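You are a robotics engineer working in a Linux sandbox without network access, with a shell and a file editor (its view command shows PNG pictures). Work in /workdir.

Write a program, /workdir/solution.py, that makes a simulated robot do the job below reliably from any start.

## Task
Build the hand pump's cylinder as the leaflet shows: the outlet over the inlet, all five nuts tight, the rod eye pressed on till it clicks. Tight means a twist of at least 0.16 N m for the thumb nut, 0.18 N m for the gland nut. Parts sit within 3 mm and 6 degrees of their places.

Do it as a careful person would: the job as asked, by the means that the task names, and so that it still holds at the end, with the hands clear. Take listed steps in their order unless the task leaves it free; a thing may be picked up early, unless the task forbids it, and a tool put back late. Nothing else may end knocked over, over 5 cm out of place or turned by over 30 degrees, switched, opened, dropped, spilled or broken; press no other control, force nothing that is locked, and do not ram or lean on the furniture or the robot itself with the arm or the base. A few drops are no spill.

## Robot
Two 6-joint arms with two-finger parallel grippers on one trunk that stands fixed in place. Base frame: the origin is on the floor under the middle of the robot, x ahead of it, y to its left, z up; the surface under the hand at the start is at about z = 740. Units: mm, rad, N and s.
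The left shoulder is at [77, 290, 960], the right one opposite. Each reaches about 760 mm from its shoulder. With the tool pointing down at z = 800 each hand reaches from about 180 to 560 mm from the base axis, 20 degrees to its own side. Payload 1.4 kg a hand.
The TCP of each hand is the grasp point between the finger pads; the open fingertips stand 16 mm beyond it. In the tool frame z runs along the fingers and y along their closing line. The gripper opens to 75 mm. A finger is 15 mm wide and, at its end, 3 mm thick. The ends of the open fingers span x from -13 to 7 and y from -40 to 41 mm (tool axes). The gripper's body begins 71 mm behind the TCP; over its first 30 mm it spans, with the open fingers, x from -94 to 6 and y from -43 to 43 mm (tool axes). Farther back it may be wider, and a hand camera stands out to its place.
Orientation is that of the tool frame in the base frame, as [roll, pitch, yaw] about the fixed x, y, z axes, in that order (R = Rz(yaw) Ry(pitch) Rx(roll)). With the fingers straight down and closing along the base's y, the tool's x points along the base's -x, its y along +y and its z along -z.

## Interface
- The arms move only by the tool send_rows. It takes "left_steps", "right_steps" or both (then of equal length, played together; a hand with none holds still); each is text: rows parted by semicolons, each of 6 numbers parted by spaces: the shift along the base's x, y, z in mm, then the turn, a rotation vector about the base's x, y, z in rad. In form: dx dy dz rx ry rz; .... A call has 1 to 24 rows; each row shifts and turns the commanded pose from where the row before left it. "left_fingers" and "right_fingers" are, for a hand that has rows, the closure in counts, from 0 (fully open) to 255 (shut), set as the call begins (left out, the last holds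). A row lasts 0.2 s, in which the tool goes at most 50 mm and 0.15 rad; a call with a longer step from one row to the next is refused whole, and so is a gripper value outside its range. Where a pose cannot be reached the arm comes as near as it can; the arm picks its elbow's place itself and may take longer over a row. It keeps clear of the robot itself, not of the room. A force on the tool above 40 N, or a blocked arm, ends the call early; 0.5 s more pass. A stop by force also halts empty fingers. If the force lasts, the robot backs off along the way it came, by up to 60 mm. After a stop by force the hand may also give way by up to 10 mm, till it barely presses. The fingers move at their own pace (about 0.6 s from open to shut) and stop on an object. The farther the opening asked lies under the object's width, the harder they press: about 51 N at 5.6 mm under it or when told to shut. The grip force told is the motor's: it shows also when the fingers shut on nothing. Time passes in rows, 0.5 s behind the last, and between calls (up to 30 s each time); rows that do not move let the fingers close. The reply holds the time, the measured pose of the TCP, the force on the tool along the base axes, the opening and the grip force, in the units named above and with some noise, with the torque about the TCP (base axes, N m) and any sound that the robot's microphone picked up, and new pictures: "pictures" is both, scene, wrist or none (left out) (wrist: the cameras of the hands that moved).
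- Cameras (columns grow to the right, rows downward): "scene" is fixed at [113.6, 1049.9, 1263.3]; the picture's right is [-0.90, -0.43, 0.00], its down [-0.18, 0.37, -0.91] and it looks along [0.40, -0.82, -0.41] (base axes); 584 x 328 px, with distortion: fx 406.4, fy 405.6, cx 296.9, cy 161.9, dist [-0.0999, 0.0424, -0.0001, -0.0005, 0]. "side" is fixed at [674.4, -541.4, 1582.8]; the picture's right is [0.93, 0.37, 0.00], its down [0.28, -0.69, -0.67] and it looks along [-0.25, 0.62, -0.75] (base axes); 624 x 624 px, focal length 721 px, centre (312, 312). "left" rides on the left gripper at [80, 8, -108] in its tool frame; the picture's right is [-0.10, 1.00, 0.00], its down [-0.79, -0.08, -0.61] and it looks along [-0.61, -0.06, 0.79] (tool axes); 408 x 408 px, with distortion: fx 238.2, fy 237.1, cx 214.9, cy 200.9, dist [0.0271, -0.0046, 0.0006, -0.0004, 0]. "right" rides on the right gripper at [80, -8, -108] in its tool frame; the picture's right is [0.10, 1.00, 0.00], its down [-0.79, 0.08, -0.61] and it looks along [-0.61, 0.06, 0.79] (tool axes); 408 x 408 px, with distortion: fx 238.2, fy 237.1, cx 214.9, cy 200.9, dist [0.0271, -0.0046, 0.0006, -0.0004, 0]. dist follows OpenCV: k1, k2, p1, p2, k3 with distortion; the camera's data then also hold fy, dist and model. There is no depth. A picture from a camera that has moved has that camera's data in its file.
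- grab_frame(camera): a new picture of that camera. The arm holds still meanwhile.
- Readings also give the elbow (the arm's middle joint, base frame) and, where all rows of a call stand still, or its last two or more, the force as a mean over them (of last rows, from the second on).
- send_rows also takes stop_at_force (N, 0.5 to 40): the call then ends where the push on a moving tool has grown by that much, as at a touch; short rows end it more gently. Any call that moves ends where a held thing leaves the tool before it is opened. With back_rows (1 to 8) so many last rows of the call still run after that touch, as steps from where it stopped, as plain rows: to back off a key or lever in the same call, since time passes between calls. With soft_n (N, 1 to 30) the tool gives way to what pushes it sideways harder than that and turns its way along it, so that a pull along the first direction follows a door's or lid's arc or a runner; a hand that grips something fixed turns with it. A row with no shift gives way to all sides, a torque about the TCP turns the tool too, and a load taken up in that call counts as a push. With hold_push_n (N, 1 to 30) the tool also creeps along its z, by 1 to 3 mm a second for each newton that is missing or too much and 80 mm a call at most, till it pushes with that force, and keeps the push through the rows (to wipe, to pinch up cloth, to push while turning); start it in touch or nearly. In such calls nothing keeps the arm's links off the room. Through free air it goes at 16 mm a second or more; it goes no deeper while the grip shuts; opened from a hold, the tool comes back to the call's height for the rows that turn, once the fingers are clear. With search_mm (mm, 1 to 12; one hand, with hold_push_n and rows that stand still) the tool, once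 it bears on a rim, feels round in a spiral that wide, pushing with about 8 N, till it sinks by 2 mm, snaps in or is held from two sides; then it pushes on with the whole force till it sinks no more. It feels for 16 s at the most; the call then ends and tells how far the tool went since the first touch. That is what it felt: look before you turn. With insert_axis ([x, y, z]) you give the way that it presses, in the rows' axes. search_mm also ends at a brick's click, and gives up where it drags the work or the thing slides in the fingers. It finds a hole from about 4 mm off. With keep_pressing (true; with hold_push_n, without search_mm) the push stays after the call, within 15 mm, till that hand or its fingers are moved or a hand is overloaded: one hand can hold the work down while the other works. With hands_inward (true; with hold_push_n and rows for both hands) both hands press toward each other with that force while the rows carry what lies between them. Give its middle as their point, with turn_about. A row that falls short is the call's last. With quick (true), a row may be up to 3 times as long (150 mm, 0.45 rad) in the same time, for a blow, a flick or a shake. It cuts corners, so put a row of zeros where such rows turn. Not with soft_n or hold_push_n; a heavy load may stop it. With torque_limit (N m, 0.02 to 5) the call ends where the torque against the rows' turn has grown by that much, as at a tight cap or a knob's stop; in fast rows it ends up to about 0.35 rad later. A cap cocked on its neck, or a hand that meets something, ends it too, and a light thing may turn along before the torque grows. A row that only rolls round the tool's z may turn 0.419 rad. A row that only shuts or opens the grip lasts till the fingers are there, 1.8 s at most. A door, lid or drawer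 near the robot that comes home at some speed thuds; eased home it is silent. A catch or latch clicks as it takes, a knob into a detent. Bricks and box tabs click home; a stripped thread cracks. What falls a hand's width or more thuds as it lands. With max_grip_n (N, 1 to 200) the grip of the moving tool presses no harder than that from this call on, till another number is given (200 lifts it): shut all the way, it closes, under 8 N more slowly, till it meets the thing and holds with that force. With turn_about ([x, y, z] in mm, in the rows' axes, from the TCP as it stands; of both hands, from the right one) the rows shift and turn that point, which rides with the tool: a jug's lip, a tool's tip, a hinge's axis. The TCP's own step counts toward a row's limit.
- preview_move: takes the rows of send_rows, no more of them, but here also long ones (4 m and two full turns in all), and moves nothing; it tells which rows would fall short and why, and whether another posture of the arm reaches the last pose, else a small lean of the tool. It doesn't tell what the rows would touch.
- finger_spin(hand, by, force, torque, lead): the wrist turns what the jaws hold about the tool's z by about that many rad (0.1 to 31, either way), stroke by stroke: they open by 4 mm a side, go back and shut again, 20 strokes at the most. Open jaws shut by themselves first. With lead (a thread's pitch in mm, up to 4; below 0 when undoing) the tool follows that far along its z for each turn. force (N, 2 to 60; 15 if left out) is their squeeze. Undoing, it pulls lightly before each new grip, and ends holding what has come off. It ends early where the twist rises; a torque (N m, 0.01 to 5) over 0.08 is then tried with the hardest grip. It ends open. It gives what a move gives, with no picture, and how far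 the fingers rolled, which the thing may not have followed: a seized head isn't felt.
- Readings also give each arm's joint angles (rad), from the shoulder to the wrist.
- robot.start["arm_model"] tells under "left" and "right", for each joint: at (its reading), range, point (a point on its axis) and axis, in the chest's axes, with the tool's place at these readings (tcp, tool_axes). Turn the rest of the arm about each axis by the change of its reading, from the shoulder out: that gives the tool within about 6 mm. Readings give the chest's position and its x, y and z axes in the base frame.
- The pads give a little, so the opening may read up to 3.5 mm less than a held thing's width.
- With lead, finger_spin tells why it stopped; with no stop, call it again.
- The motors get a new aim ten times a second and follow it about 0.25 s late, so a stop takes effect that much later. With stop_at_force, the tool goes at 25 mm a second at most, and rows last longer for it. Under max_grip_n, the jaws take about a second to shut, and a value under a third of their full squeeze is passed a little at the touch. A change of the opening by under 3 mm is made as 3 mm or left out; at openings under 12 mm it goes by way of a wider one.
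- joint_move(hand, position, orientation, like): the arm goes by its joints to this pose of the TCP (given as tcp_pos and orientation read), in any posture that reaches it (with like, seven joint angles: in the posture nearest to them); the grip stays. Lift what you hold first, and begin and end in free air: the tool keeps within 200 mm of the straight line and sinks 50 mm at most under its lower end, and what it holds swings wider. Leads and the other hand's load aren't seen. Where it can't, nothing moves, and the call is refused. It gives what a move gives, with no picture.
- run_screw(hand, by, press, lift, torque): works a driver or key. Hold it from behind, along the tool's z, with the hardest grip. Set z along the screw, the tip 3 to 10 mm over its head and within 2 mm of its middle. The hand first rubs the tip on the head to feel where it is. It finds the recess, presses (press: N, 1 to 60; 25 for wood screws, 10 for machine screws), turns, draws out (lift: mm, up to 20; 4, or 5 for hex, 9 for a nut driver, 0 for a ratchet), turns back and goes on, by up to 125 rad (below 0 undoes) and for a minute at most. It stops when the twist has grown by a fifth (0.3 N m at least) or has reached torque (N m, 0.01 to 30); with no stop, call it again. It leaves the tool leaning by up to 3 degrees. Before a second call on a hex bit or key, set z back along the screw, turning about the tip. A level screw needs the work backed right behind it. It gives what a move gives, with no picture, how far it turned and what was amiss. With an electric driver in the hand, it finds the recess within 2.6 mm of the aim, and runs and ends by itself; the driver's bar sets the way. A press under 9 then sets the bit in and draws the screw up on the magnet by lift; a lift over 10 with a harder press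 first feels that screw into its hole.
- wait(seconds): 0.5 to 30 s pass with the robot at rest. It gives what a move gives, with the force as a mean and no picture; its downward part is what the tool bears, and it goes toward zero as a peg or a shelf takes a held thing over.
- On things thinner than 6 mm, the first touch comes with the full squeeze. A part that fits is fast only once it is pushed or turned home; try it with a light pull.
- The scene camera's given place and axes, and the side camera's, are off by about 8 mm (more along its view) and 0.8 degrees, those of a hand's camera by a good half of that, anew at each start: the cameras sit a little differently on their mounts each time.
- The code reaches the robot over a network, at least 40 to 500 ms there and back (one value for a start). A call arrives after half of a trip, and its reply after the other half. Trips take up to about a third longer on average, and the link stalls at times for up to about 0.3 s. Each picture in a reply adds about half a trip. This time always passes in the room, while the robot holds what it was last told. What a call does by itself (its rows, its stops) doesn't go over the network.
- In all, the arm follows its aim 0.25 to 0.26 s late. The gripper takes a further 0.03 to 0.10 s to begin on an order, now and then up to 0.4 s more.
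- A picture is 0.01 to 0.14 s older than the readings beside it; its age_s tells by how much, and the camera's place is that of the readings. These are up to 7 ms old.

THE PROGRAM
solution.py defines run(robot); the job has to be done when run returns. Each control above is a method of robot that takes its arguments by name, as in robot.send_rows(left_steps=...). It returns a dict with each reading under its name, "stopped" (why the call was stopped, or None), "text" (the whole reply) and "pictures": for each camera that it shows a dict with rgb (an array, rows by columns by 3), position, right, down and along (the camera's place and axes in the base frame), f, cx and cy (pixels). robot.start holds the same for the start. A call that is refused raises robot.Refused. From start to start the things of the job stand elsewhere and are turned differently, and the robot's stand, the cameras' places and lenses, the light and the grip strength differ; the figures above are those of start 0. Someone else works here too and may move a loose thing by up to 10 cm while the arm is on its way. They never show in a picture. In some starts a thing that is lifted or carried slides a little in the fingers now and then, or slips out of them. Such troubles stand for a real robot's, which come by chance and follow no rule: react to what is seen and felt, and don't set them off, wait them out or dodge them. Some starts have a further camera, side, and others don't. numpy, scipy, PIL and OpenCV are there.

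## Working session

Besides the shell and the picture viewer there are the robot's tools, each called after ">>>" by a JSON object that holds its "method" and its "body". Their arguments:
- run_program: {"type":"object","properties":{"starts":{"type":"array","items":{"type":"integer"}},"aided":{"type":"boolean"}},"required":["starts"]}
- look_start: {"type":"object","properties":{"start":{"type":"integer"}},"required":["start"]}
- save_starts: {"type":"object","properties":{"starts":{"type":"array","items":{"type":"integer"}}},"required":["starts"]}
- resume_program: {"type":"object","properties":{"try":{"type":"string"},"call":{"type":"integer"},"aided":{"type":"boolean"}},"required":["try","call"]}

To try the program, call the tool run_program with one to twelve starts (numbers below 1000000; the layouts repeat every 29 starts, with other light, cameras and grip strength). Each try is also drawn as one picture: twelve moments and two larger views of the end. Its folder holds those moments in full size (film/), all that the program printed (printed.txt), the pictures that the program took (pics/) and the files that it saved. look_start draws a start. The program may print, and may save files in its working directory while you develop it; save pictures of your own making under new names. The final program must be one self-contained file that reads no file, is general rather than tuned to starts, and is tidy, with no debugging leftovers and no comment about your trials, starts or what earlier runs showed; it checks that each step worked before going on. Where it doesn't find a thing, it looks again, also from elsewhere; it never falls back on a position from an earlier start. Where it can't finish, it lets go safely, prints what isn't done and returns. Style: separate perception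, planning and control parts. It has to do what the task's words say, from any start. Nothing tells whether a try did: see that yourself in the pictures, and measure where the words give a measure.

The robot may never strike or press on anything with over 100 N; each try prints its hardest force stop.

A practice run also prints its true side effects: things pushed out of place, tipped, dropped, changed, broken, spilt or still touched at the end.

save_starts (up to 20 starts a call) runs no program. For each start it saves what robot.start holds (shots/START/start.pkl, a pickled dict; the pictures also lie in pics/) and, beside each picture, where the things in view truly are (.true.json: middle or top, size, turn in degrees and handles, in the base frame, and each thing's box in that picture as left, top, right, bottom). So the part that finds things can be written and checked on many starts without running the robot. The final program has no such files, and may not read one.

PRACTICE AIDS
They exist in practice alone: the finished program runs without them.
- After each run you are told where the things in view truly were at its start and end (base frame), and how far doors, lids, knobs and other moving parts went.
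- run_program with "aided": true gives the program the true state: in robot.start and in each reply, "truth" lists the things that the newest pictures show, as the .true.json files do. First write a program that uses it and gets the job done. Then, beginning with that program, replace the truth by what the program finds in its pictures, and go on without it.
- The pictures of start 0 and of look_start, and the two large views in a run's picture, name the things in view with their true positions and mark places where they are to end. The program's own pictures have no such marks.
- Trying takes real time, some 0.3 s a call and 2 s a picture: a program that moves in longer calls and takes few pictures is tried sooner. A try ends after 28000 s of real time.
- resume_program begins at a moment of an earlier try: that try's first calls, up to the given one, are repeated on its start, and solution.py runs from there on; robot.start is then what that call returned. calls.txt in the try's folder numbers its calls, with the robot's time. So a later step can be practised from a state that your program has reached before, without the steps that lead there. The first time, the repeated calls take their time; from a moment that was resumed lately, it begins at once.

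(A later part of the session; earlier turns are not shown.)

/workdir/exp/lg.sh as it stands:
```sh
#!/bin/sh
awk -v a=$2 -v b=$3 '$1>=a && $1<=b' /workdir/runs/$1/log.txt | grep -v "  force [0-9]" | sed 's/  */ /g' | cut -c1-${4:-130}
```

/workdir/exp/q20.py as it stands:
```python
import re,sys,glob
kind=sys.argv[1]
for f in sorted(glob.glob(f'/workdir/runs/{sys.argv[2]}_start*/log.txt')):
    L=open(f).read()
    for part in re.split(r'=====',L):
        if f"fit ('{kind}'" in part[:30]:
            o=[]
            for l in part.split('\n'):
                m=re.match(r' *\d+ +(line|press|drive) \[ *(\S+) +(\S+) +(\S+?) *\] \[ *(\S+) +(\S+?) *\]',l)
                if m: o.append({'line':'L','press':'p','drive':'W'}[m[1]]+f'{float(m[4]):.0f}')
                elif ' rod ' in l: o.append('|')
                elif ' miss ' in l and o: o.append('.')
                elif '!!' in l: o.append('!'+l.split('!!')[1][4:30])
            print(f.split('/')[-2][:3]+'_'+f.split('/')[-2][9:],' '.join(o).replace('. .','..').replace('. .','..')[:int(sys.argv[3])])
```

>>> {"method": "run_program", "body": {"starts": [20,21,22,23,24,25,26,27,28,16,17,13], "aided": true}}

```text
start 20: the program ran to its end; ended at 911 s after 251 calls; force stops 0; side effects: none; picture: runs/041_start20/film.png
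truly, at the start (base frame, mm): valve ball middle [420.0, -80.0, 761.0], turned 125.0 degrees; barrel seal middle [548.0, -110.0, 762.0], turned -3.0 degrees; clear barrel middle [657.0, 192.0, 797.0], turned -8.0 degrees; pump piston middle [499.0, 181.0, 821.0], turned -89.0 degrees; valve disc middle [545.0, -195.0, 762.0], turned -3.0 degrees; cylinder head middle [462.0, 341.0, 757.0], turned 93.0 degrees; gland seal middle [489.0, -91.0, 762.0], turned -3.0 degrees; rubber buffer middle [723.0, -160.0, 745.0], turned -117.0 degrees; thumb nut middle [363.0, 170.0, 747.0], turned -123.0 degrees; thumb nut middle [450.0, 125.0, 747.0], turned 180.0 degrees; thumb nut middle [560.0, -324.0, 747.0], turned 71.0 degrees; thumb nut middle [461.0, -329.0, 747.0], turned -78.0 degrees; gland nut middle [632.0, -98.0, 748.0], turned 132.0 degrees; rod eye middle [340.0, -185.0, 749.0], turned -71.0 degrees; cylinder foot middle [525.0, 69.0, 824.0], turned -91.0 degrees; parts board middle [486.0, -176.0, 752.0], turned -93.0 degrees
truly, at the end (base frame, mm): valve ball middle [374.0, 199.0, 772.0], turned 96.0 degrees; barrel seal middle [375.0, 198.0, 765.0], turned 75.0 degrees; clear barrel middle [376.0, 199.0, 825.0], turned 2.0 degrees; pump piston middle [540.0, 453.0, 755.0], turned -73.0 degrees; valve disc middle [546.0, -194.0, 762.0], turned -3.0 degrees; cylinder head middle [461.0, 343.0, 757.0], turned 99.0 degrees; gland seal middle [490.0, -91.0, 762.0], turned -3.0 degrees; rubber buffer middle [723.0, -160.0, 745.0], turned -117.0 degrees; thumb nut middle [382.0, 413.0, 747.0], turned -82.0 degrees; thumb nut middle [331.0, -18.0, 747.0], turned 155.0 degrees; thumb nut middle [560.0, -324.0, 747.0], turned 71.0 degrees; thumb nut middle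 [461.0, -329.0, 747.0], turned -78.0 degrees; gland nut middle [632.0, -98.0, 748.0], turned 132.0 degrees; rod eye middle [340.0, -185.0, 749.0], turned -71.0 degrees; cylinder foot middle [375.0, 186.0, 824.0], turned -91.0 degrees; pump leaflet middle [830.0, 261.0, 873.0], turned -90.0 degrees
[88] something is under the piston.
[92] something is under the piston.
[96] something is under the piston.
[101] the piston is to be looked for where it was put.
[226] the piston cannot be reached.
[233] the piston cannot be reached.
[239] the piston cannot be reached.
[245] the piston cannot be reached.
[251] the piston cannot be reached.
survey@58 missing [], ball@139 z18, seal@175 z27 tilt14, barrel@226 z27 t=911.2 pics=145 real=1631 cpu=259 mem=369

start 21: the program ran to its end; ended at 2569 s after 966 calls; force stops 0; side effects: none; picture: runs/041_start21/film.png
truly, at the start (base frame, mm): valve ball middle [320.0, -99.0, 749.0], turned -59.0 degrees; barrel seal middle [549.0, -70.0, 762.0], turned 47.0 degrees; clear barrel middle [261.0, -43.0, 797.0], turned -53.0 degrees; pump piston middle [261.0, 389.0, 821.0], turned -51.0 degrees; valve disc middle [613.0, -127.0, 762.0], turned 47.0 degrees; cylinder head middle [276.0, 232.0, 757.0], turned 166.0 degrees; gland seal middle [497.0, -104.0, 762.0], turned 47.0 degrees; rubber buffer middle [483.0, -342.0, 745.0], turned 116.0 degrees; thumb nut middle [417.0, -257.0, 747.0], turned 50.0 degrees; thumb nut middle [597.0, -309.0, 747.0], turned -178.0 degrees; thumb nut middle [391.0, -178.0, 747.0], turned -102.0 degrees; thumb nut middle [456.0, -308.0, 747.0], turned -99.0 degrees; gland nut middle [488.0, 171.0, 748.0], turned -38.0 degrees; rod eye middle [521.0, -14.0, 749.0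], turned -121.0 degrees; cylinder foot middle [408.0, 71.0, 824.0], turned -57.0 degrees; parts board middle [561.0, -160.0, 752.0], turned -43.0 degrees
truly, at the end (base frame, mm): valve ball middle [317.0, 93.0, 772.0], turned 122.0 degrees; barrel seal middle [318.0, 93.0, 765.0], turned 51.0 degrees; clear barrel middle [317.0, 94.0, 825.0], turned -46.0 degrees; pump piston middle [317.0, 94.0, 865.0], turned -95.0 degrees; valve disc middle [317.0, 94.0, 802.0], turned 95.0 degrees; cylinder head middle [324.0, 83.0, 895.0], turned -56.0 degrees; gland seal middle [317.0, 93.0, 915.0], turned 22.0 degrees; rubber buffer middle [316.0, 94.0, 926.0], turned 177.0 degrees; thumb nut middle [270.0, 102.0, 903.0], turned 29.0 degrees; thumb nut middle [309.0, 46.0, 903.0], turned -96.0 degrees; thumb nut middle [365.0, 85.0, 903.0], turned -81.0 degrees; thumb nut middle [326.0, 141.0, 903.0], turned -36.0 degrees; gland nut middle [316.0, 93.0, 913.0], turned -82.0 degrees; rod eye middle [317.0, 94.0, 953.0], turned 139.0 degrees; cylinder foot middle [324.0, 83.0, 824.0], turned -55.0 degrees; pump leaflet middle [578.0, 402.0, 873.0], turned -56.0 degrees
[923] the lump is to be looked for where it was put.
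survey@63 missing [], ball@94 z18, seal@136 z31, barrel@167 z27, piston@191 z44, disc@229 z60, head@263 z137, nut@285 z162, r@330 z157, nut@366 z162, r@408 z157, nut@438 z162, r@471 z158, nut@512 z162, r@552 z157, t@743 z137, gseal@778 z178 tilt2, gnut@802 z169 tilt3, r@823 z165, t@875 z164, buffer@910 z181, eye@965 z197, END t=2568.6 pics=406 real=4661 cpu=284 mem=373

start 22: the program ran to its end; ended at 3070 s after 1216 calls; force stops 0; side effects: pump buffer is still touched; picture: runs/041_start22/film.png
truly, at the start (base frame, mm): valve ball middle [297.0, -380.0, 749.0], turned -157.0 degrees; barrel seal middle [528.0, -265.0, 762.0], turned -8.0 degrees; clear barrel middle [662.0, 7.0, 797.0], turned -27.0 degrees; pump piston middle [464.0, 45.0, 821.0], turned -93.0 degrees; valve disc middle [518.0, -349.0, 762.0], turned -8.0 degrees; cylinder head middle [444.0, 164.0, 757.0], turned -14.0 degrees; gland seal middle [471.0, -242.0, 762.0], turned -8.0 degrees; rubber buffer middle [431.0, -49.0, 745.0], turned 37.0 degrees; thumb nut middle [496.0, -23.0, 747.0], turned -127.0 degrees; thumb nut middle [464.0, -482.0, 747.0], turned 176.0 degrees; thumb nut middle [600.0, -281.0, 747.0], turned -76.0 degrees; thumb nut middle [382.0, -164.0, 747.0], turned 50.0 degrees; gland nut middle [388.0, -2.0, 748.0], turned -20.0 degrees; rod eye middle [350.0, -440.0, 749.0], turned -34.0 degrees; parts board middle [461.0, -326.0, 752.0], turned -98.0 degrees; cylinder foot middle [506.0, -115.0, 824.0], turned -99.0 degrees
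truly, at the end (base frame, mm): valve ball middle [388.0, 273.0, 772.0], turned 43.0 degrees; barrel seal middle [388.0, 273.0, 765.0], turned 82.0 degrees; clear barrel middle [387.0, 273.0, 825.0], turned -18.0 degrees; pump piston middle [386.0, 273.0, 865.0], turned -68.0 degrees; valve disc middle [386.0, 274.0, 802.0], turned 82.0 degrees; cylinder head middle [382.0, 261.0, 895.0], turned -110.0 degrees; gland seal middle [386.0, 273.0, 915.0], turned 83.0 degrees; rubber buffer middle [414.0, 63.0, 773.0], turned 41.0 degrees; thumb nut middle [408.0, 230.0, 903.0], turned -138.0 degrees; thumb nut middle [344.0, 252.0, 903.0], turned -147.0 degrees; thumb nut middle [431.0, 294.0, 903.0], turned -9.0 degrees; thumb nut middle [367.0, 317.0, 903.0], turned 113.0 degrees; gland nut middle [387.0, 273.0, 913.0], turned 30.0 degrees; rod eye middle [350.0, -440.0, 749.0], turned -34.0 degrees; cylinder foot middle [383.0, 261.0, 824.0], turned -110.0 degrees; parts board middle [461.0, -326.0, 752.0], turned -98.0 degrees
[1152] the buffer cannot be placed as it is held.
[1168] the buffer cannot be placed as it is held.
[1184] the buffer cannot be placed as it is held.
[1200] the buffer cannot be placed as it is held.
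[1216] the buffer cannot be placed as it is held.
survey@54 missing [], ball@145 z16, seal@193 z19 tilt31, barrel@296 z27, piston@329 z44, disc@368 z60, head@401 z137, nut@447 z162, r@491 z157, nut@514 z162, r@557 z158, nut@600 z162, r@644 z158, nut@680 z162, r@725 z157, t@930 z137, gseal@1002 z199 tilt21, gnut@1066 z169, r@1083 z166, t@1146 z164 t=3069.9 pics=515 real=5997 cpu=334 mem=369

start 23: the program ran to its end; ended at 2713 s after 1062 calls; force stops 0; side effects: none; picture: runs/041_start23/film.png
truly, at the start (base frame, mm): valve ball middle [681.0, -149.0, 749.0], turned -3.0 degrees; barrel seal middle [518.0, -30.0, 762.0], turned 11.0 degrees; clear barrel middle [517.0, 518.0, 797.0], turned -35.0 degrees; pump piston middle [585.0, 321.0, 821.0], turned 58.0 degrees; valve disc middle [536.0, -113.0, 762.0], turned 11.0 degrees; cylinder head middle [398.0, 346.0, 757.0], turned 12.0 degrees; gland seal middle [457.0, -27.0, 762.0], turned 11.0 degrees; rubber buffer middle [721.0, -23.0, 745.0], turned 1.0 degrees; thumb nut middle [570.0, 214.0, 747.0], turned -57.0 degrees; thumb nut middle [384.0, 109.0, 747.0], turned -108.0 degrees; thumb nut middle [401.0, 163.0, 747.0], turned -151.0 degrees; thumb nut middle [423.0, 47.0, 747.0], turned -85.0 degrees; gland nut middle [552.0, -176.0, 760.0], turned -112.0 degrees; rod eye middle [645.0, -17.0, 749.0], turned -172.0 degrees; parts board middle [475.0, -110.0, 752.0], turned -79.0 degrees; cylinder foot middle [482.0, 140.0, 824.0], turned -75.0 degrees
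truly, at the end (base frame, mm): valve ball middle [389.0, 215.0, 772.0], turned 34.0 degrees; barrel seal middle [388.0, 215.0, 765.0], turned 51.0 degrees; clear barrel middle [387.0, 215.0, 825.0], turned -43.0 degrees; pump piston middle [388.0, 215.0, 865.0], turned 40.0 degrees; valve disc middle [388.0, 214.0, 802.0], turned 49.0 degrees; cylinder head middle [390.0, 203.0, 895.0], turned -76.0 degrees; rubber buffer middle [387.0, 215.0, 926.0], turned 48.0 degrees; thumb nut middle [363.0, 174.0, 903.0], turned -153.0 degrees; thumb nut middle [429.0, 190.0, 903.0], turned 97.0 degrees; thumb nut middle [347.0, 240.0, 903.0], turned -105.0 degrees; thumb nut middle [413.0, 256.0, 903.0], turned -165.0 degrees; gland nut middle [387.0, 215.0, 913.0], turned -67.0 degrees; rod eye middle [388.0, 215.0, 953.0], turned 166.0 degrees; cylinder foot middle [391.0, 203.0, 824.0], turned -76.0 degrees; parts board middle [475.0, -110.0, 752.0], turned -79.0 degrees
[304] the head slipped out of the fingers.
[948] the buffer is to be looked for where it was drawn.
[963] the buffer is to be looked for where it was drawn.
[1021] the lump is to be looked for where it was put.
survey@58 missing [], ball@115 z18, seal@144 z33 tilt8, barrel@248 z27, piston@278 z44, disc@297 z60, head@336 z137, nut@355 z162, r@392 z158, nut@408 z162, r@445 z157, nut@472 z162, r@513 z157, nut@545 z162, r@585 z158, t@797 z137, gseal@821 z175, gnut@858 z169, r@878 z166, t@940 z164, buffer@1005 z181, eye@1061 z197, END t=2713.0 pics=479 real=5367 cpu=327 mem=372

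start 24: the program ran to its end; ended at 3439 s after 1248 calls; force stops 0; side effects: none; picture: runs/041_start24/film.png
truly, at the start (base frame, mm): valve ball middle [460.0, -264.0, 761.0], turned 50.0 degrees; barrel seal middle [547.0, -173.0, 762.0], turned -15.0 degrees; clear barrel middle [543.0, 156.0, 797.0], turned -107.0 degrees; pump piston middle [592.0, 213.0, 821.0], turned -9.0 degrees; valve disc middle [527.0, -256.0, 762.0], turned -15.0 degrees; cylinder head middle [738.0, 188.0, 757.0], turned -121.0 degrees; gland seal middle [493.0, -143.0, 762.0], turned -15.0 degrees; rubber buffer middle [617.0, -80.0, 745.0], turned -12.0 degrees; thumb nut middle [493.0, -93.0, 747.0], turned 81.0 degrees; thumb nut middle [294.0, -299.0, 747.0], turned -32.0 degrees; thumb nut middle [498.0, -396.0, 747.0], turned 178.0 degrees; thumb nut middle [646.0, -148.0, 747.0], turned -14.0 degrees; gland nut middle [486.0, -334.0, 760.0], turned 168.0 degrees; rod eye middle [428.0, -373.0, 749.0], turned -68.0 degrees; parts board middle [473.0, -226.0, 752.0], turned -105.0 degrees; cylinder foot middle [552.0, -6.0, 824.0], turned -105.0 degrees
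truly, at the end (base frame, mm): valve ball middle [408.0, 181.0, 772.0], turned -49.0 degrees; barrel seal middle [409.0, 182.0, 765.0], turned 75.0 degrees; clear barrel middle [407.0, 183.0, 825.0], turned -82.0 degrees; pump piston middle [407.0, 182.0, 865.0], turned -15.0 degrees; valve disc middle [406.0, 182.0, 802.0], turned 40.0 degrees; cylinder head middle [408.0, 169.0, 895.0], turned -88.0 degrees; gland seal middle [407.0, 182.0, 915.0], turned -11.0 degrees; rubber buffer middle [406.0, 182.0, 926.0], turned 38.0 degrees; thumb nut middle [443.0, 149.0, 903.0], turned 46.0 degrees; thumb nut middle [373.0, 215.0, 903.0], turned 17.0 degrees; thumb nut middle [375.0, 148.0, 903.0], turned 141.0 degrees; thumb nut middle [441.0, 217.0, 903.0], turned 29.0 degrees; gland nut middle [407.0, 182.0, 913.0], turned -138.0 degrees; rod eye middle [407.0, 182.0, 953.0], turned -111.0 degrees; cylinder foot middle [408.0, 170.0, 824.0], turned -88.0 degrees; parts board middle [473.0, -226.0, 752.0], turned -105.0 degrees
hang
[1072] the gland nut slipped out of the fingers.
survey@167 missing ['gland nut'], ball@199 z19, seal@253 z17 tilt31, barrel@350 z27, piston@376 z44, disc@414 z60, head@451 z139, nut@486 z162, r@521 z159, nut@549 z162, r@581 z159, nut@612 z162, r@644 z159, nut@689 z162, r@722 z159, t@996 z137, gseal@1024 z177, gnut@1096 z169, r@1120 z166, t@1177 z164, buffer@1216 z181, eye@1247 z197, END t=3438.4 pics=561 real=6020 cpu=389 mem=458

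start 25: the program ran to its end; ended at 2515 s after 1100 calls; force stops 0; side effects: none; picture: runs/041_start25/film.png
truly, at the start (base frame, mm): valve ball middle [600.0, -216.0, 749.0], turned -62.0 degrees; barrel seal middle [543.0, -133.0, 762.0], turned -10.0 degrees; clear barrel middle [577.0, 193.0, 797.0], turned 159.0 degrees; pump piston middle [691.0, 218.0, 821.0], turned -168.0 degrees; valve disc middle [530.0, -217.0, 762.0], turned -10.0 degrees; cylinder head middle [396.0, 229.0, 757.0], turned 76.0 degrees; gland seal middle [486.0, -107.0, 762.0], turned -10.0 degrees; rubber buffer middle [417.0, -14.0, 745.0], turned 168.0 degrees; thumb nut middle [615.0, -84.0, 747.0], turned 69.0 degrees; thumb nut middle [407.0, 67.0, 747.0], turned 46.0 degrees; thumb nut middle [470.0, -47.0, 747.0], turned 3.0 degrees; thumb nut middle [576.0, -312.0, 747.0], turned 94.0 degrees; gland nut middle [317.0, -232.0, 748.0], turned -111.0 degrees; rod eye middle [401.0, -89.0, 761.0], turned -102.0 degrees; cylinder foot middle [533.0, 34.0, 824.0], turned -100.0 degrees; parts board middle [473.0, -192.0, 752.0], turned -100.0 degrees
truly, at the end (base frame, mm): valve ball middle [390.0, 224.0, 772.0], turned 47.0 degrees; barrel seal middle [390.0, 225.0, 765.0], turned 63.0 degrees; clear barrel middle [390.0, 225.0, 825.0], turned 158.0 degrees; pump piston middle [390.0, 226.0, 865.0], turned -178.0 degrees; valve disc middle [390.0, 225.0, 802.0], turned 68.0 degrees; cylinder head middle [387.0, 213.0, 895.0], turned -101.0 degrees; gland seal middle [390.0, 226.0, 915.0], turned 25.0 degrees; rubber buffer middle [390.0, 226.0, 926.0], turned -170.0 degrees; thumb nut middle [429.0, 252.0, 903.0], turned 125.0 degrees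; thumb nut middle [417.0, 185.0, 903.0], turned -11.0 degrees; thumb nut middle [363.0, 265.0, 903.0], turned 85.0 degrees; thumb nut middle [350.0, 198.0, 903.0], turned 74.0 degrees; gland nut middle [389.0, 226.0, 913.0], turned -64.0 degrees; rod eye middle [390.0, 226.0, 953.0], turned -92.0 degrees; cylinder foot middle [387.0, 213.0, 824.0], turned -101.0 degrees; parts board middle [473.0, -192.0, 752.0], turned -100.0 degrees
survey@62 missing [], ball@137 z19, seal@185 z40, barrel@290 z27, piston@316 z44, disc@352 z60, head@379 z137, nut@410 z162, r@467 z156, nut@489 z162, r@533 z157, nut@561 z162, r@613 z157, nut@647 z162, r@688 z157, t@894 z137, gseal@937 z172, gnut@963 z169, r@987 z165, t@1030 z164, buffer@1056 z181, eye@1099 z197, END t=2514.7 pics=440 real=4245 cpu=290 mem=369

start 26: the program ran to its end; ended at 2527 s after 819 calls; force stops 0; side effects: none; picture: runs/041_start26/film.png
truly, at the start (base frame, mm): valve ball middle [371.0, -73.0, 761.0], turned -136.0 degrees; barrel seal middle [415.0, 43.0, 762.0], turned 3.0 degrees; clear barrel middle [407.0, 551.0, 797.0], turned -161.0 degrees; pump piston middle [521.0, 286.0, 821.0], turned 180.0 degrees; valve disc middle [422.0, -41.0, 762.0], turned 3.0 degrees; cylinder head middle [351.0, 408.0, 757.0], turned -161.0 degrees; gland seal middle [354.0, 55.0, 762.0], turned 3.0 degrees; rubber buffer middle [199.0, 60.0, 745.0], turned 130.0 degrees; thumb nut middle [347.0, 126.0, 747.0], turned 96.0 degrees; thumb nut middle [506.0, -69.0, 747.0], turned 87.0 degrees; thumb nut middle [239.0, 246.0, 747.0], turned 70.0 degrees; thumb nut middle [222.0, -40.0, 747.0], turned -83.0 degrees; gland nut middle [539.0, 133.0, 748.0], turned 156.0 degrees; rod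 eye middle [374.0, -151.0, 756.0], turned -85.0 degrees; parts board middle [361.0, -30.0, 752.0], turned -87.0 degrees; cylinder foot middle [375.0, 228.0, 824.0], turned -90.0 degrees
truly, at the end (base frame, mm): valve ball middle [367.0, 241.0, 772.0], turned 142.0 degrees; barrel seal middle [366.0, 240.0, 774.0], turned 51.0 degrees; clear barrel middle [357.0, 591.0, 797.0], turned 171.0 degrees; pump piston middle [521.0, 286.0, 821.0], turned 180.0 degrees; valve disc middle [422.0, -41.0, 762.0], turned 3.0 degrees; cylinder head middle [351.0, 408.0, 757.0], turned -161.0 degrees; gland seal middle [354.0, 55.0, 762.0], turned 3.0 degrees; rubber buffer middle [199.0, 60.0, 745.0], turned 130.0 degrees; thumb nut middle [347.0, 126.0, 747.0], turned 96.0 degrees; thumb nut middle [506.0, -69.0, 747.0], turned 87.0 degrees; thumb nut middle [239.0, 246.0, 747.0], turned 70.0 degrees; thumb nut middle [222.0, -40.0, 747.0], turned -83.0 degrees; gland nut middle [539.0, 133.0, 748.0], turned 156.0 degrees; rod eye middle [374.0, -151.0, 756.0], turned -85.0 degrees; pump leaflet middle [625.0, 568.0, 873.0], turned -93.0 degrees; cylinder foot middle [366.0, 228.0, 824.0], turned -90.0 degrees
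hang
[244] no ball was found.
[326] the barrel slipped out of the fingers.
[339] the barrel slipped out of the fingers.
[442] the barrel was stopped on its way in: out of reach.
[813] the barrel was stopped on its way in: out of reach.
[818] the barrel is to be looked for where it was put.
survey@167 missing ['ball'], ball@297 z19, seal@320 z17 tilt32 t=2527.3 pics=556 real=3507 cpu=381 mem=462

start 27: the program ran to its end; ended at 1253 s after 310 calls; force stops 0; side effects: none; picture: runs/041_start27/film.png
truly, at the start (base frame, mm): valve ball middle [406.0, -70.0, 749.0], turned -81.0 degrees; barrel seal middle [525.0, -157.0, 762.0], turned -6.0 degrees; clear barrel middle [479.0, 183.0, 797.0], turned 41.0 degrees; pump piston middle [666.0, 90.0, 821.0], turned 119.0 degrees; valve disc middle [518.0, -242.0, 762.0], turned -6.0 degrees; cylinder head middle [468.0, 365.0, 757.0], turned 84.0 degrees; gland seal middle [468.0, -135.0, 762.0], turned -6.0 degrees; rubber buffer middle [397.0, 13.0, 745.0], turned -23.0 degrees; thumb nut middle [592.0, -225.0, 747.0], turned -99.0 degrees; thumb nut middle [576.0, 52.0, 747.0], turned -59.0 degrees; thumb nut middle [308.0, -180.0, 747.0], turned 145.0 degrees; thumb nut middle [318.0, -95.0, 747.0], turned -41.0 degrees; gland nut middle [457.0, -299.0, 760.0], turned -78.0 degrees; rod eye middle [457.0, -379.0, 749.0], turned -6.0 degrees; parts board middle [460.0, -220.0, 752.0], turned -96.0 degrees; cylinder foot middle [497.0, 15.0, 824.0], turned -93.0 degrees
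truly, at the end (base frame, mm): valve ball middle [354.0, 149.0, 772.0], turned 125.0 degrees; barrel seal middle [353.0, 149.0, 777.0], turned 81.0 degrees; clear barrel middle [576.0, 118.0, 767.0], turned 74.0 degrees; pump piston middle [669.0, 89.0, 821.0], turned 120.0 degrees; valve disc middle [518.0, -242.0, 762.0], turned -6.0 degrees; cylinder head middle [423.0, 323.0, 757.0], turned 81.0 degrees; gland seal middle [468.0, -135.0, 762.0], turned -6.0 degrees; rubber buffer middle [391.0, 534.0, 745.0], turned 97.0 degrees; thumb nut middle [592.0, -225.0, 747.0], turned -99.0 degrees; thumb nut middle [576.0, 52.0, 747.0], turned -59.0 degrees; thumb nut middle [308.0, -180.0, 747.0], turned 145.0 degrees; thumb nut middle [318.0, -95.0, 747.0], turned -41.0 degrees; gland nut middle [457.0, -299.0, 760.0], turned -78.0 degrees; rod eye middle [457.0, -379.0, 749.0], turned -6.0 degrees; cylinder foot middle [352.0, 137.0, 824.0], turned -93.0 degrees; parts board middle [460.0, -220.0, 752.0], turned -96.0 degrees
[225] the left arm was stopped on its way: stopped in row 5 (left hand): the held thing left the tool; the commanded pose is now the measured one.
[225] the barrel slipped out of the fingers.
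[257] the barrel was not found.
[284] the barrel was not found.
[310] the barrel was not found.
survey@133 missing [], ball@182 z18, seal@218 z34 t=1253.3 pics=223 real=2421 cpu=702 mem=438

start 28: the program ran to its end; ended at 2247 s after 946 calls; force stops 0; side effects: none; picture: runs/041_start28/film.png
truly, at the start (base frame, mm): valve ball middle [477.0, -220.0, 749.0], turned 165.0 degrees; barrel seal middle [534.0, 29.0, 762.0], turned 10.0 degrees; clear barrel middle [464.0, 362.0, 797.0], turned -130.0 degrees; pump piston middle [459.0, 456.0, 821.0], turned 171.0 degrees; valve disc middle [551.0, -54.0, 762.0], turned 10.0 degrees; cylinder head middle [293.0, 268.0, 757.0], turned -57.0 degrees; gland seal middle [473.0, 33.0, 762.0], turned 10.0 degrees; rubber buffer middle [421.0, -240.0, 745.0], turned -55.0 degrees; thumb nut middle [474.0, 88.0, 747.0], turned -120.0 degrees; thumb nut middle [451.0, -85.0, 759.0], turned 109.0 degrees; thumb nut middle [375.0, -185.0, 747.0], turned -19.0 degrees; thumb nut middle [625.0, 28.0, 747.0], turned -179.0 degrees; gland nut middle [575.0, -198.0, 748.0], turned 125.0 degrees; rod eye middle [660.0, -14.0, 749.0], turned 93.0 degrees; cylinder foot middle [468.0, 182.0, 824.0], turned -80.0 degrees; parts board middle [489.0, -50.0, 752.0], turned -80.0 degrees
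truly, at the end (base frame, mm): valve ball middle [356.0, 125.0, 772.0], turned -29.0 degrees; barrel seal middle [357.0, 124.0, 765.0], turned 33.0 degrees; clear barrel middle [356.0, 125.0, 825.0], turned -144.0 degrees; pump piston middle [356.0, 125.0, 865.0], turned 119.0 degrees; valve disc middle [356.0, 125.0, 802.0], turned -9.0 degrees; cylinder head middle [355.0, 112.0, 895.0], turned -96.0 degrees; gland seal middle [356.0, 125.0, 915.0], turned -33.0 degrees; rubber buffer middle [356.0, 125.0, 926.0], turned 6.0 degrees; thumb nut middle [387.0, 87.0, 903.0], turned -154.0 degrees; thumb nut middle [394.0, 154.0, 903.0], turned 140.0 degrees; thumb nut middle [326.0, 161.0, 904.0], turned 52.0 degrees; thumb nut middle [319.0, 93.0, 903.0], turned 164.0 degrees; gland nut middle [356.0, 125.0, 913.0], turned 140.0 degrees; rod eye middle [356.0, 125.0, 953.0], turned -139.0 degrees; cylinder foot middle [355.0, 111.0, 824.0], turned -96.0 degrees
[906] the lump is to be looked for where it was put.
survey@51 missing [], ball@77 z20, seal@131 z30 tilt12, barrel@195 z27, piston@221 z44, disc@246 z60, head@285 z137, nut@304 z162, r@352 z157, nut@371 z162, r@415 z157, nut@432 z162, r@465 z158, nut@490 z162, r@530 z158, t@717 z137, gseal@738 z178, gnut@768 z169, r@791 z166, t@856 z164, buffer@886 z181, eye@944 z197, END t=2246.8 pics=400 real=4156 cpu=268 mem=373

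start 16: the program ran to its end; ended at 2242 s after 993 calls; force stops 0; side effects: none; picture: runs/041_start16/film.png
truly, at the start (base frame, mm): valve ball middle [691.0, -69.0, 749.0], turned 16.0 degrees; barrel seal middle [552.0, -67.0, 762.0], turned 34.0 degrees; clear barrel middle [673.0, 190.0, 797.0], turned 13.0 degrees; pump piston middle [486.0, 260.0, 821.0], turned 158.0 degrees; valve disc middle [602.0, -136.0, 762.0], turned 34.0 degrees; cylinder head middle [324.0, 299.0, 757.0], turned -98.0 degrees; gland seal middle [494.0, -89.0, 762.0], turned 34.0 degrees; rubber buffer middle [655.0, 89.0, 745.0], turned -137.0 degrees; thumb nut middle [374.0, 52.0, 747.0], turned -7.0 degrees; thumb nut middle [423.0, 172.0, 747.0], turned -178.0 degrees; thumb nut middle [392.0, 123.0, 747.0], turned 79.0 degrees; thumb nut middle [693.0, -31.0, 747.0], turned -174.0 degrees; gland nut middle [402.0, -94.0, 748.0], turned -135.0 degrees; rod eye middle [505.0, -237.0, 761.0], turned 131.0 degrees; cylinder foot middle [525.0, 103.0, 824.0], turned -75.0 degrees; parts board middle [544.0, -158.0, 752.0], turned -56.0 degrees
truly, at the end (base frame, mm): valve ball middle [365.0, 180.0, 772.0], turned 64.0 degrees; barrel seal middle [366.0, 180.0, 765.0], turned 52.0 degrees; clear barrel middle [365.0, 181.0, 825.0], turned 38.0 degrees; pump piston middle [365.0, 181.0, 865.0], turned 137.0 degrees; valve disc middle [364.0, 181.0, 802.0], turned 73.0 degrees; cylinder head middle [368.0, 169.0, 895.0], turned -75.0 degrees; gland seal middle [365.0, 180.0, 915.0], turned 48.0 degrees; rubber buffer middle [364.0, 181.0, 926.0], turned -140.0 degrees; thumb nut middle [324.0, 204.0, 903.0], turned 26.0 degrees; thumb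 nut middle [407.0, 156.0, 903.0], turned 125.0 degrees; thumb nut middle [390.0, 221.0, 903.0], turned 135.0 degrees; thumb nut middle [341.0, 138.0, 903.0], turned -153.0 degrees; gland nut middle [365.0, 181.0, 913.0], turned -102.0 degrees; rod eye middle [365.0, 181.0, 953.0], turned -138.0 degrees; cylinder foot middle [369.0, 168.0, 824.0], turned -75.0 degrees; parts board middle [544.0, -158.0, 752.0], turned -56.0 degrees
[490] the thumb nut is to be looked for where it was drawn.
survey@52 missing [], ball@128 z19, seal@164 z34, barrel@203 z27, piston@230 z44, disc@274 z60, head@297 z137, nut@316 z162, r@364 z157, nut@380 z162, r@424 z157, nut@446 z162, r@483 z157, nut@540 z162, r@583 z157, t@807 z137, gseal@838 z175, gnut@860 z169, r@881 z165, t@927 z164, buffer@956 z181, eye@991 z197, END t=2242.0 pics=417 real=4152 cpu=295 mem=369

start 17: the program ran to its end; ended at 2837 s after 1203 calls; force stops 0; side effects: none; picture: runs/041_start17/film.png
truly, at the start (base frame, mm): valve ball middle [632.0, -135.0, 749.0], turned 161.0 degrees; barrel seal middle [414.0, -248.0, 762.0], turned -15.0 degrees; clear barrel middle [532.0, 115.0, 797.0], turned 128.0 degrees; pump piston middle [686.0, 170.0, 821.0], turned -101.0 degrees; valve disc middle [394.0, -331.0, 762.0], turned -15.0 degrees; cylinder head middle [404.0, 142.0, 757.0], turned -103.0 degrees; gland seal middle [360.0, -218.0, 762.0], turned -15.0 degrees; rubber buffer middle [306.0, -419.0, 752.0], turned -178.0 degrees; thumb nut middle [330.0, -367.0, 759.0], turned -43.0 degrees; thumb nut middle [532.0, -18.0, 747.0], turned -158.0 degrees; thumb nut middle [278.0, -466.0, 747.0], turned -151.0 degrees; thumb nut middle [323.0, -115.0, 747.0], turned -35.0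 degrees; gland nut middle [426.0, -462.0, 748.0], turned -41.0 degrees; rod eye middle [575.0, -299.0, 749.0], turned 47.0 degrees; parts board middle [340.0, -301.0, 752.0], turned -105.0 degrees; cylinder foot middle [483.0, -119.0, 824.0], turned -100.0 degrees
truly, at the end (base frame, mm): valve ball middle [338.0, 100.0, 772.0], turned -88.0 degrees; barrel seal middle [339.0, 100.0, 765.0], turned 53.0 degrees; clear barrel middle [338.0, 101.0, 825.0], turned 125.0 degrees; pump piston middle [338.0, 101.0, 865.0], turned -133.0 degrees; valve disc middle [338.0, 101.0, 802.0], turned 6.0 degrees; cylinder head middle [333.0, 90.0, 895.0], turned -112.0 degrees; gland seal middle [332.0, 105.0, 922.0], turned 51.0 degrees; rubber buffer middle [306.0, -419.0, 752.0], turned -178.0 degrees; thumb nut middle [383.0, 119.0, 903.0], turned 22.0 degrees; thumb nut middle [320.0, 145.0, 903.0], turned 173.0 degrees; thumb nut middle [294.0, 82.0, 903.0], turned -91.0 degrees; thumb nut middle [357.0, 56.0, 903.0], turned -23.0 degrees; gland nut middle [337.0, 102.0, 926.0], turned 48.0 degrees; rod eye middle [575.0, -299.0, 749.0], turned 47.0 degrees; cylinder foot middle [334.0, 89.0, 824.0], turned -112.0 degrees; parts board middle [340.0, -301.0, 752.0], turned -105.0 degrees
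[1140] the gland nut does not go down.
[1143] the gland nut is not yet home.
[1173] the gland nut is not between the fingers.
[1182] the gland nut is not between the fingers.
[1191] the gland nut is not between the fingers.
[1197] the gland nut is not between the fingers.
[1203] the gland nut is not between the fingers.
survey@123 missing [], ball@193 z18, seal@220 z17 tilt33, barrel@314 z27, piston@354 z44, disc@405 z60, head@431 z137, nut@454 z162, r@495 z158, nut@517 z162, r@561 z158, nut@593 z162, r@626 z158, nut@664 z162, r@701 z157, t@909 z137, gseal@978 z195 tilt37, gnut@1158 z173 tilt19 t=2836.8 pics=568 real=6136 cpu=339 mem=437

start 13: the program ran to its end; ended at 2323 s after 902 calls; force stops 0; side effects: none; picture: runs/041_start13/film.png
truly, at the start (base frame, mm): valve ball middle [374.0, -133.0, 749.0], turned -141.0 degrees; barrel seal middle [547.0, 60.0, 762.0], turned 2.0 degrees; clear barrel middle [485.0, 332.0, 797.0], turned 127.0 degrees; pump piston middle [365.0, 251.0, 821.0], turned 3.0 degrees; valve disc middle [553.0, -25.0, 762.0], turned 2.0 degrees; cylinder head middle [451.0, 469.0, 757.0], turned 26.0 degrees; gland seal middle [487.0, 72.0, 762.0], turned 2.0 degrees; rubber buffer middle [643.0, 140.0, 745.0], turned -13.0 degrees; thumb nut middle [667.0, -76.0, 747.0], turned 85.0 degrees; thumb nut middle [618.0, 228.0, 747.0], turned -109.0 degrees; thumb nut middle [648.0, 37.0, 747.0], turned -65.0 degrees; thumb nut middle [464.0, -216.0, 747.0], turned -86.0 degrees; gland nut middle [403.0, 70.0, 760.0], turned 23.0 degrees; rod eye middle [624.0, 87.0, 749.0], turned 1.0 degrees; cylinder foot middle [504.0, 190.0, 824.0], turned -84.0 degrees; parts board middle [492.0, -13.0, 752.0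], turned -88.0 degrees
truly, at the end (base frame, mm): valve ball middle [379.0, 240.0, 772.0], turned 135.0 degrees; barrel seal middle [380.0, 241.0, 765.0], turned 42.0 degrees; clear barrel middle [379.0, 241.0, 825.0], turned 141.0 degrees; pump piston middle [379.0, 241.0, 865.0], turned 3.0 degrees; valve disc middle [378.0, 241.0, 802.0], turned 32.0 degrees; cylinder head middle [382.0, 230.0, 895.0], turned -72.0 degrees; gland seal middle [378.0, 241.0, 915.0], turned -4.0 degrees; rubber buffer middle [379.0, 241.0, 926.0], turned -7.0 degrees; thumb nut middle [358.0, 198.0, 903.0], turned 108.0 degrees; thumb nut middle [422.0, 219.0, 904.0], turned -74.0 degrees; thumb nut middle [336.0, 263.0, 903.0], turned -96.0 degrees; thumb nut middle [401.0, 284.0, 903.0], turned -11.0 degrees; gland nut middle [379.0, 242.0, 913.0], turned 32.0 degrees; rod eye middle [379.0, 241.0, 953.0], turned 180.0 degrees; cylinder foot middle [383.0, 229.0, 824.0], turned -72.0 degrees
[849] the lump is to be looked for where it was put.
survey@55 missing [], ball@96 z20, seal@125 z34, barrel@153 z27, piston@190 z44, disc@224 z60, head@248 z137, nut@266 z162, r@310 z158, nut@340 z162, r@384 z157, nut@412 z162, r@455 z158, nut@489 z162, r@530 z157, t@668 z137, gseal@710 z178, gnut@729 z169, r@750 z166, t@797 z164, buffer@838 z181, eye@901 z197, END t=2322.6 pics=390 real=4785 cpu=243 mem=369
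```

```bash
cd /workdir/exp; ./lg.sh 041_start20 72 101 130; cat tr.py; python tr.py 041_start20 78 101 piston
```

```text
 72 miss [ 0.21 -0.55 1.39] 0
 73 width 21.6
 74 held ((0.91), (0.0), 47) [-0.1 0.03 -0.04 -0. 0. 0. ] 21.6
 77 put [ 0.54 0.03 0.25 -0. 0. 0.01]
 79 site [376. 204. 740.] ['piston']
 79 move piston left [ 1.67 20. 0.09] from [499.99 187.36 740.62] 0 to [406. 516. 740.]
 80 hover piston ((0.75), (3.1), 133)
 82 miss [ 0.33 -0.48 -0.14] 0
 83 width 8.7
 84 moved piston [-5. 1.18 -5.65 -0.01 -0.01 -0. ] 0.38 3.18 0.54
 84 held ((0.53), (1.5), 156) [ 6.85 -0.57 2.26 0. 0.01 -0. ] 8.7
 88 !! something is under the piston.
 92 !! something is under the piston.
 96 !! something is under the piston.
 99 put [ 2.91 0.56 5.07 0. -0.01 -0. ]
 101 !! the piston is to be looked for where it was put.
"""tr.py run from to kind : estimate against truth, in the foot's frame"""
from show import *
run,a,b,kind=sys.argv[1],int(sys.argv[2]),int(sys.argv[3]),sys.argv[4].replace('_',' ');F=None
for r in records(run):
    T=true_things(r[6]);F=next((P for k,P,t in T if k=='foot'),F)
    if not a<=r[0]<=b: continue
    W,v=world_of(r);tool=origin(W.pose_of(v.hand));f=W.the('foot').local
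    if not W.every(kind): continue
    th=min(W.every(kind),key=lambda t:norm(W.middle_of(t)-tool));e=inverse(f)@W.pose_of(th)
    c=[(inverse(F)@P,t) for k,P,t in T if k==kind]
    s=''
    if c: P,t=min(c,key=lambda x:norm(origin(x[0])-origin(e)));s=f"true {origin(P).round(1)} tilt {t['tilt']} yaw {np.degrees(yaw_of(P)):.0f}"
    print(r[0],'est',origin(e).round(1),np.degrees(e[:2,2]).round(1),f'yaw {np.degrees(yaw_of(e)):.1f}',th.fit and round(th.fit[0],2),s,f'w{v.reading.width}')
79 est [-98.7 -29.    1.4] [-0. -0.] yaw 91.5 None true [-99. -28.   0.] tilt 0 yaw 2 w32.4
80 est [-98.9 -28.9   1.4] [-0.  -0.1] yaw 91.6 0.75 true [-99. -28.   0.] tilt 0 yaw 2 w29.4
84 est [-100.8  -38.4   25. ] [0.2 1.1] yaw 91.7 0.53 true [-99.9 -35.    3. ] tilt 1 yaw -4 w8.7
85 est [-422.7 -136.7   47.5] [-0.5  1.2] yaw 141.6 0.58 true [-424.3 -130.6   24. ] tilt 1 yaw 46 w8.7
89 est [-534.2 -124.1   49.8] [-0.   0.7] yaw 151.4 0.34 true [-523.3 -131.4   25. ] tilt 15 yaw 55 w8.7
93 est [-267.7 -162.6   50.5] [0.1 0.2] yaw 121.4 0.28 true [-262.2 -193.8   35. ] tilt 28 yaw 24 w8.7
97 est [-356.7  -19.4   52.5] [ 0.1 -0. ] yaw 126.2 0.31 true [-344.6  -55.2   40. ] tilt 32 yaw 29 w8.7
101 est [-356.2  -18.5    0.8] [0.  0.2] yaw 126.3 0.26 true [-371.7    8.3  -20. ] tilt 97 yaw 18 w19.8
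```

```bash
cd /workdir/exp; python q20.py 'gland seal' '041' 300;  python q20.py 'barrel' '041' 400
```

```text
041_13 L206 p206 W206 W206 . L204 p204 p204 p201 p196 p186 p178
041_16 L204 p204 p204 p202 p202 p201 p200 p200 p193 p184 p174
041_17 L207 p207 W207 W207 ... L205 p205 W205 W205 .. L207 p206 W207 W207 ... L207 p199 p204 p206 p206 p206 p206 p204 p203 p203 p203
041_21 L206 p205 W205 W204 p205 p204 p202 p199 p194 p186 p179 p178 p178
041_22 L206 p206 W206 W206 .. L206 p205 W205 W206 ....... L207 p204 p204 p204 p203 p203 p202 p202 p202 p202
041_23 L204 p204 p204 p202 p203 p201 p199 p197 p193 p186 p174
041_24 L205 p204 p205 p204 p201 p200 p196 p190 p177
041_25 L205 p205 W205 W205 . L205 p204 p204 p204 p199 p193 p183 p173
041_28 L203 p203 p203 p203 p198 p190 p179 p176
041_13 L41 p41 p40 p40 p37 p32 p28 p28 p28
041_16 L41 p40 p40 p39 p39 p33 p28 p28 p28
041_17 L45 L46 . L46 L46 .... L45 p44 W44 W43 ... L43 p43 W43 W43 ... L43 p42 W42 W42 .. L45 p45 W45 W42 . L42 p39 p39 p39 p38 p32 p28 p28 p28
041_20 L46 p44 W44 W44 . L44 p40 p40 p40 p39 p39 p36 p32 p29 p28 p28
041_21 L40 p37 p37 p36 p30 p29 p28 p28 p28
041_22 L46 L46 .... L45 p45 W46 W45 .. L45 p45 W45 W45 .... L45 p44 W44 W44 ...... L44 p37 p37 p37 p36 p33 p28 p28 p28
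041_23 L45 p44 W44 W44 . L44 p41 p42 p41 p40 p37 p31 p28 p28 p28 p28
041_24 L45 L47 . L45 L47 ....... L46 p47 W48 W46 .... L44 p43 W43 W43 . L43 p40 p40 p40 p38 p34 p29 p29 p28 p28
041_25 L45 p45 W45 W45 .. L44 p44 W44 W44 .... L44 p44 W44 W44 .... L44 p43 W43 W43 . L45 p45 W43 W43 ..... L43 p35 p35 p35 p35 p29 p28 p28
041_26 ! barrel slipped out of the . ! barrel slipped out of the .. L47 L48 . L45 L47 .... L49 p43 W45 p42 W47 W43 ..... L43 p42 W43 W42 ... L43 p42 p42 p42 p42 p42 p40 p41 p41 p43 p46 W60 p63 p61 p52 p51 p49 p49 p49 p49 p54 ! barrel was stopped on its ...... L42 p45 W44 W44 .. L44 p44 W44 W44 . L44 p43 W44 W43 . L44 p43 W43 W44 .... L43 p43 W43 W43 .... L43 p43 W43 W43 ... L43 p43 W43 W43 ... L43 p43 W4
041_27 ! left arm was stopped on i ! barrel slipped out of the ! barrel was not found. ! barrel was not found. ! barrel was not found.
041_28 L46 p44 W44 W44 ... L45 p43 W43 W43 ..... L43 p40 p40 p40 p40 p36 p30 p28 p28 p28
```

```bash
cd /workdir/exp; for s in 20 21 22 23 24 25 26 27 28 13 16 17; do echo "== $s"; grep -E "moved|left the tool|slipped" ../runs/041_start$s/log.txt | grep -v "moved foot" | sed 's/  */ /g' | cut -c1-130 | head -8; done; ./lg.sh 041_start26 321 340 140; python tr.py 041_start26 321 352 barrel
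```

```text
== 20
 84 moved piston [-5. 1.18 -5.65 -0.01 -0.01 -0. ] 0.38 3.18 0.54
 157 moved barrel seal [ 3.15 1.2 1.86 -0.24 0.04 -0.08] 0.31 7.33 0.82
== 21
== 22
 990 moved gland seal [ 0.34 0.37 1.4 0.27 -0.32 -0.01] 0.44 1.47 0.73
1047 moved gland nut [ 2.33 -0.17 0.03 -0.01 -0.21 0. ] 0.47 3.7 0.69
== 23
 303 [303] stopped in row 6 (left hand): the held thing left the tool; the commanded pose is now the measured one
 304 !! the head slipped out of the fingers.
 978 moved buffer [ 3.33 1.66 0.86 -0.11 0.17 -0. ] 0.51 1.69 0.65
 979 moved buffer [ 0.26 0.34 -2.05 0.12 -0.17 -0. ] 0.53 0.21 0.77
== 24
 316 moved barrel [-3.01 -0.67 1.84 -0.02 -0.01 -0. ] 0.42 4.46 0.55
 324 moved barrel [ 0.05 0.19 -1.89 0.01 0.05 -0. ] 0.53 4.87 0.65
1071 [1071] stopped in row 6 (left hand): the held thing left the tool; the commanded pose is now the measured one
1072 !! the gland nut slipped out of the fingers.
== 25
 143 moved barrel seal [ 2.2 0.81 1.68 -0.11 0.04 -0.03] 0.39 12.24 0.83
== 26
 325 [325] stopped in row 6 (left hand): the held thing left the tool; the commanded pose is now the measured one
 326 !! the barrel slipped out of the fingers.
 338 [338] stopped in row 6 (left hand): the held thing left the tool; the commanded pose is now the measured one
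 339 !! the barrel slipped out of the fingers.
 375 moved barrel [-4.45 -0.32 0.05 -0. 0.04 -0. ] 0.53 7.08 0.77
 378 moved barrel [-3.96 -0.34 0.15 -0. 0.04 -0. ] 0.58 10.66 0.79
 381 moved barrel [-6.63 -0.6 0.1 -0.01 0.06 -0. ] 0.51 6.83 0.82
 386 moved barrel [-6.91 -0.81 -1.83 0. 0.13 0. ] 0.39 1.76 0.52
== 27
 224 [224] stopped in row 5 (left hand): the held thing left the tool; the commanded pose is now the measured one
 225 !! the left arm was stopped on its way: stopped in row 5 (left hand): the held thing left the tool; the commanded pose is now
 225 !! the barrel slipped out of the fingers.
== 28
 157 moved barrel [-5.75 0.56 1.13 0.03 0.05 -0. ] 0.5 1.45 0.7
== 13
 182 moved piston [-2.85 0.77 4.03 -0.03 -0.11 -0. ] 0.47 0.25 0.62
== 16
== 17
 965 moved gland seal [ 3.54 -2.53 -1.74 -0.11 -0.2 -0. ] 0.33 0.59 0.5
 967 moved gland seal [-2.09 1.54 5.09 -0.18 -0.3 -0. ] 0.51 0.2 0.7
 972 moved gland seal [ 0.4 -0.33 1.35 -0.13 -0.2 -0. ] 0.49 3.18 0.69
1153 moved gland nut [ 6.88 2.65 -8.43 0.09 -0.19 0. ] 0.62 5.49 0.85
 321 hover barrel ((0.58), (0.2), 196)
 323 miss [ 0.11 -0.28 0.33] 0
 324 width 52.6
 325 [325] stopped in row 6 (left hand): the held thing left the tool; the commanded pose is now the measured one
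 326 held ((0.3), (2.5), 200) [-0.53 -0.82 0.39 0. -0.01 -0. ] 0.0
 326 !! the barrel slipped out of the fingers.
 331 large barrel 0 0.31 [408. 548. 740.]
 333 fits [(0.51), (0.47)]
 333 move barrel left [ 2.93 20. 0.08] from [408.87 547.65 740.02] 0 to None
 334 hover barrel ((0.63), (0.8), 195)
 336 miss [1.24 0.57 0.64] 0
 337 width 52.8
 338 [338] stopped in row 6 (left hand): the held thing left the tool; the commanded pose is now the measured one
 339 held ((0.31), (2.1), 198) [-1.5 -1.13 -0.3 0.01 0.01 -0. ] 0.0
 339 !! the barrel slipped out of the fingers.
321 est [-311.1   34.3   -0. ] [-0.1  0.1] yaw 89.3 0.58 true [-310.5   32.     0. ] tilt 0 yaw -71 w74.4
325 est [-306.2   36.1   30.1] [ 0.3 -0.1] yaw 89.2 0.34 true [-306.5   33.     0. ] tilt 0 yaw -70 w35.8
326 est [-306.9   35.4   29. ] [0.1 0. ] yaw 89.4 0.3 true [-306.5   33.     0. ] tilt 0 yaw -70 w0.0
334 est [-307.1   35.7    0.2] [-0.  0.] yaw 89.5 0.63 true [-306.5   33.     0. ] tilt 0 yaw -70 w75.0
338 est [-311.8   34.9   34.7] [-0.2  0.4] yaw 90.0 0.32 true [-309.5   34.     0. ] tilt 0 yaw -68 w5.6
339 est [-310.1   35.1   33.9] [-0.5  0.6] yaw 89.7 0.31 true [-309.5   34.     0. ] tilt 0 yaw -68 w0.0
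347 est [-310.5   36.1    0.2] [-0.1  0. ] yaw 87.9 0.6 true [-309.5   34.     0. ] tilt 0 yaw -68 w74.8
351 est [-306.9   32.7   27.5] [-0.6  0.9] yaw 88.0 0.6 true [-306.5   31.    26. ] tilt 1 yaw -68 w52.2
352 est [ -1.2  -3.9 182.7] [0.1 0.8] yaw 50.0 0.79 true [ -0.5  -3.  181. ] tilt 1 yaw -106 w52.2
```

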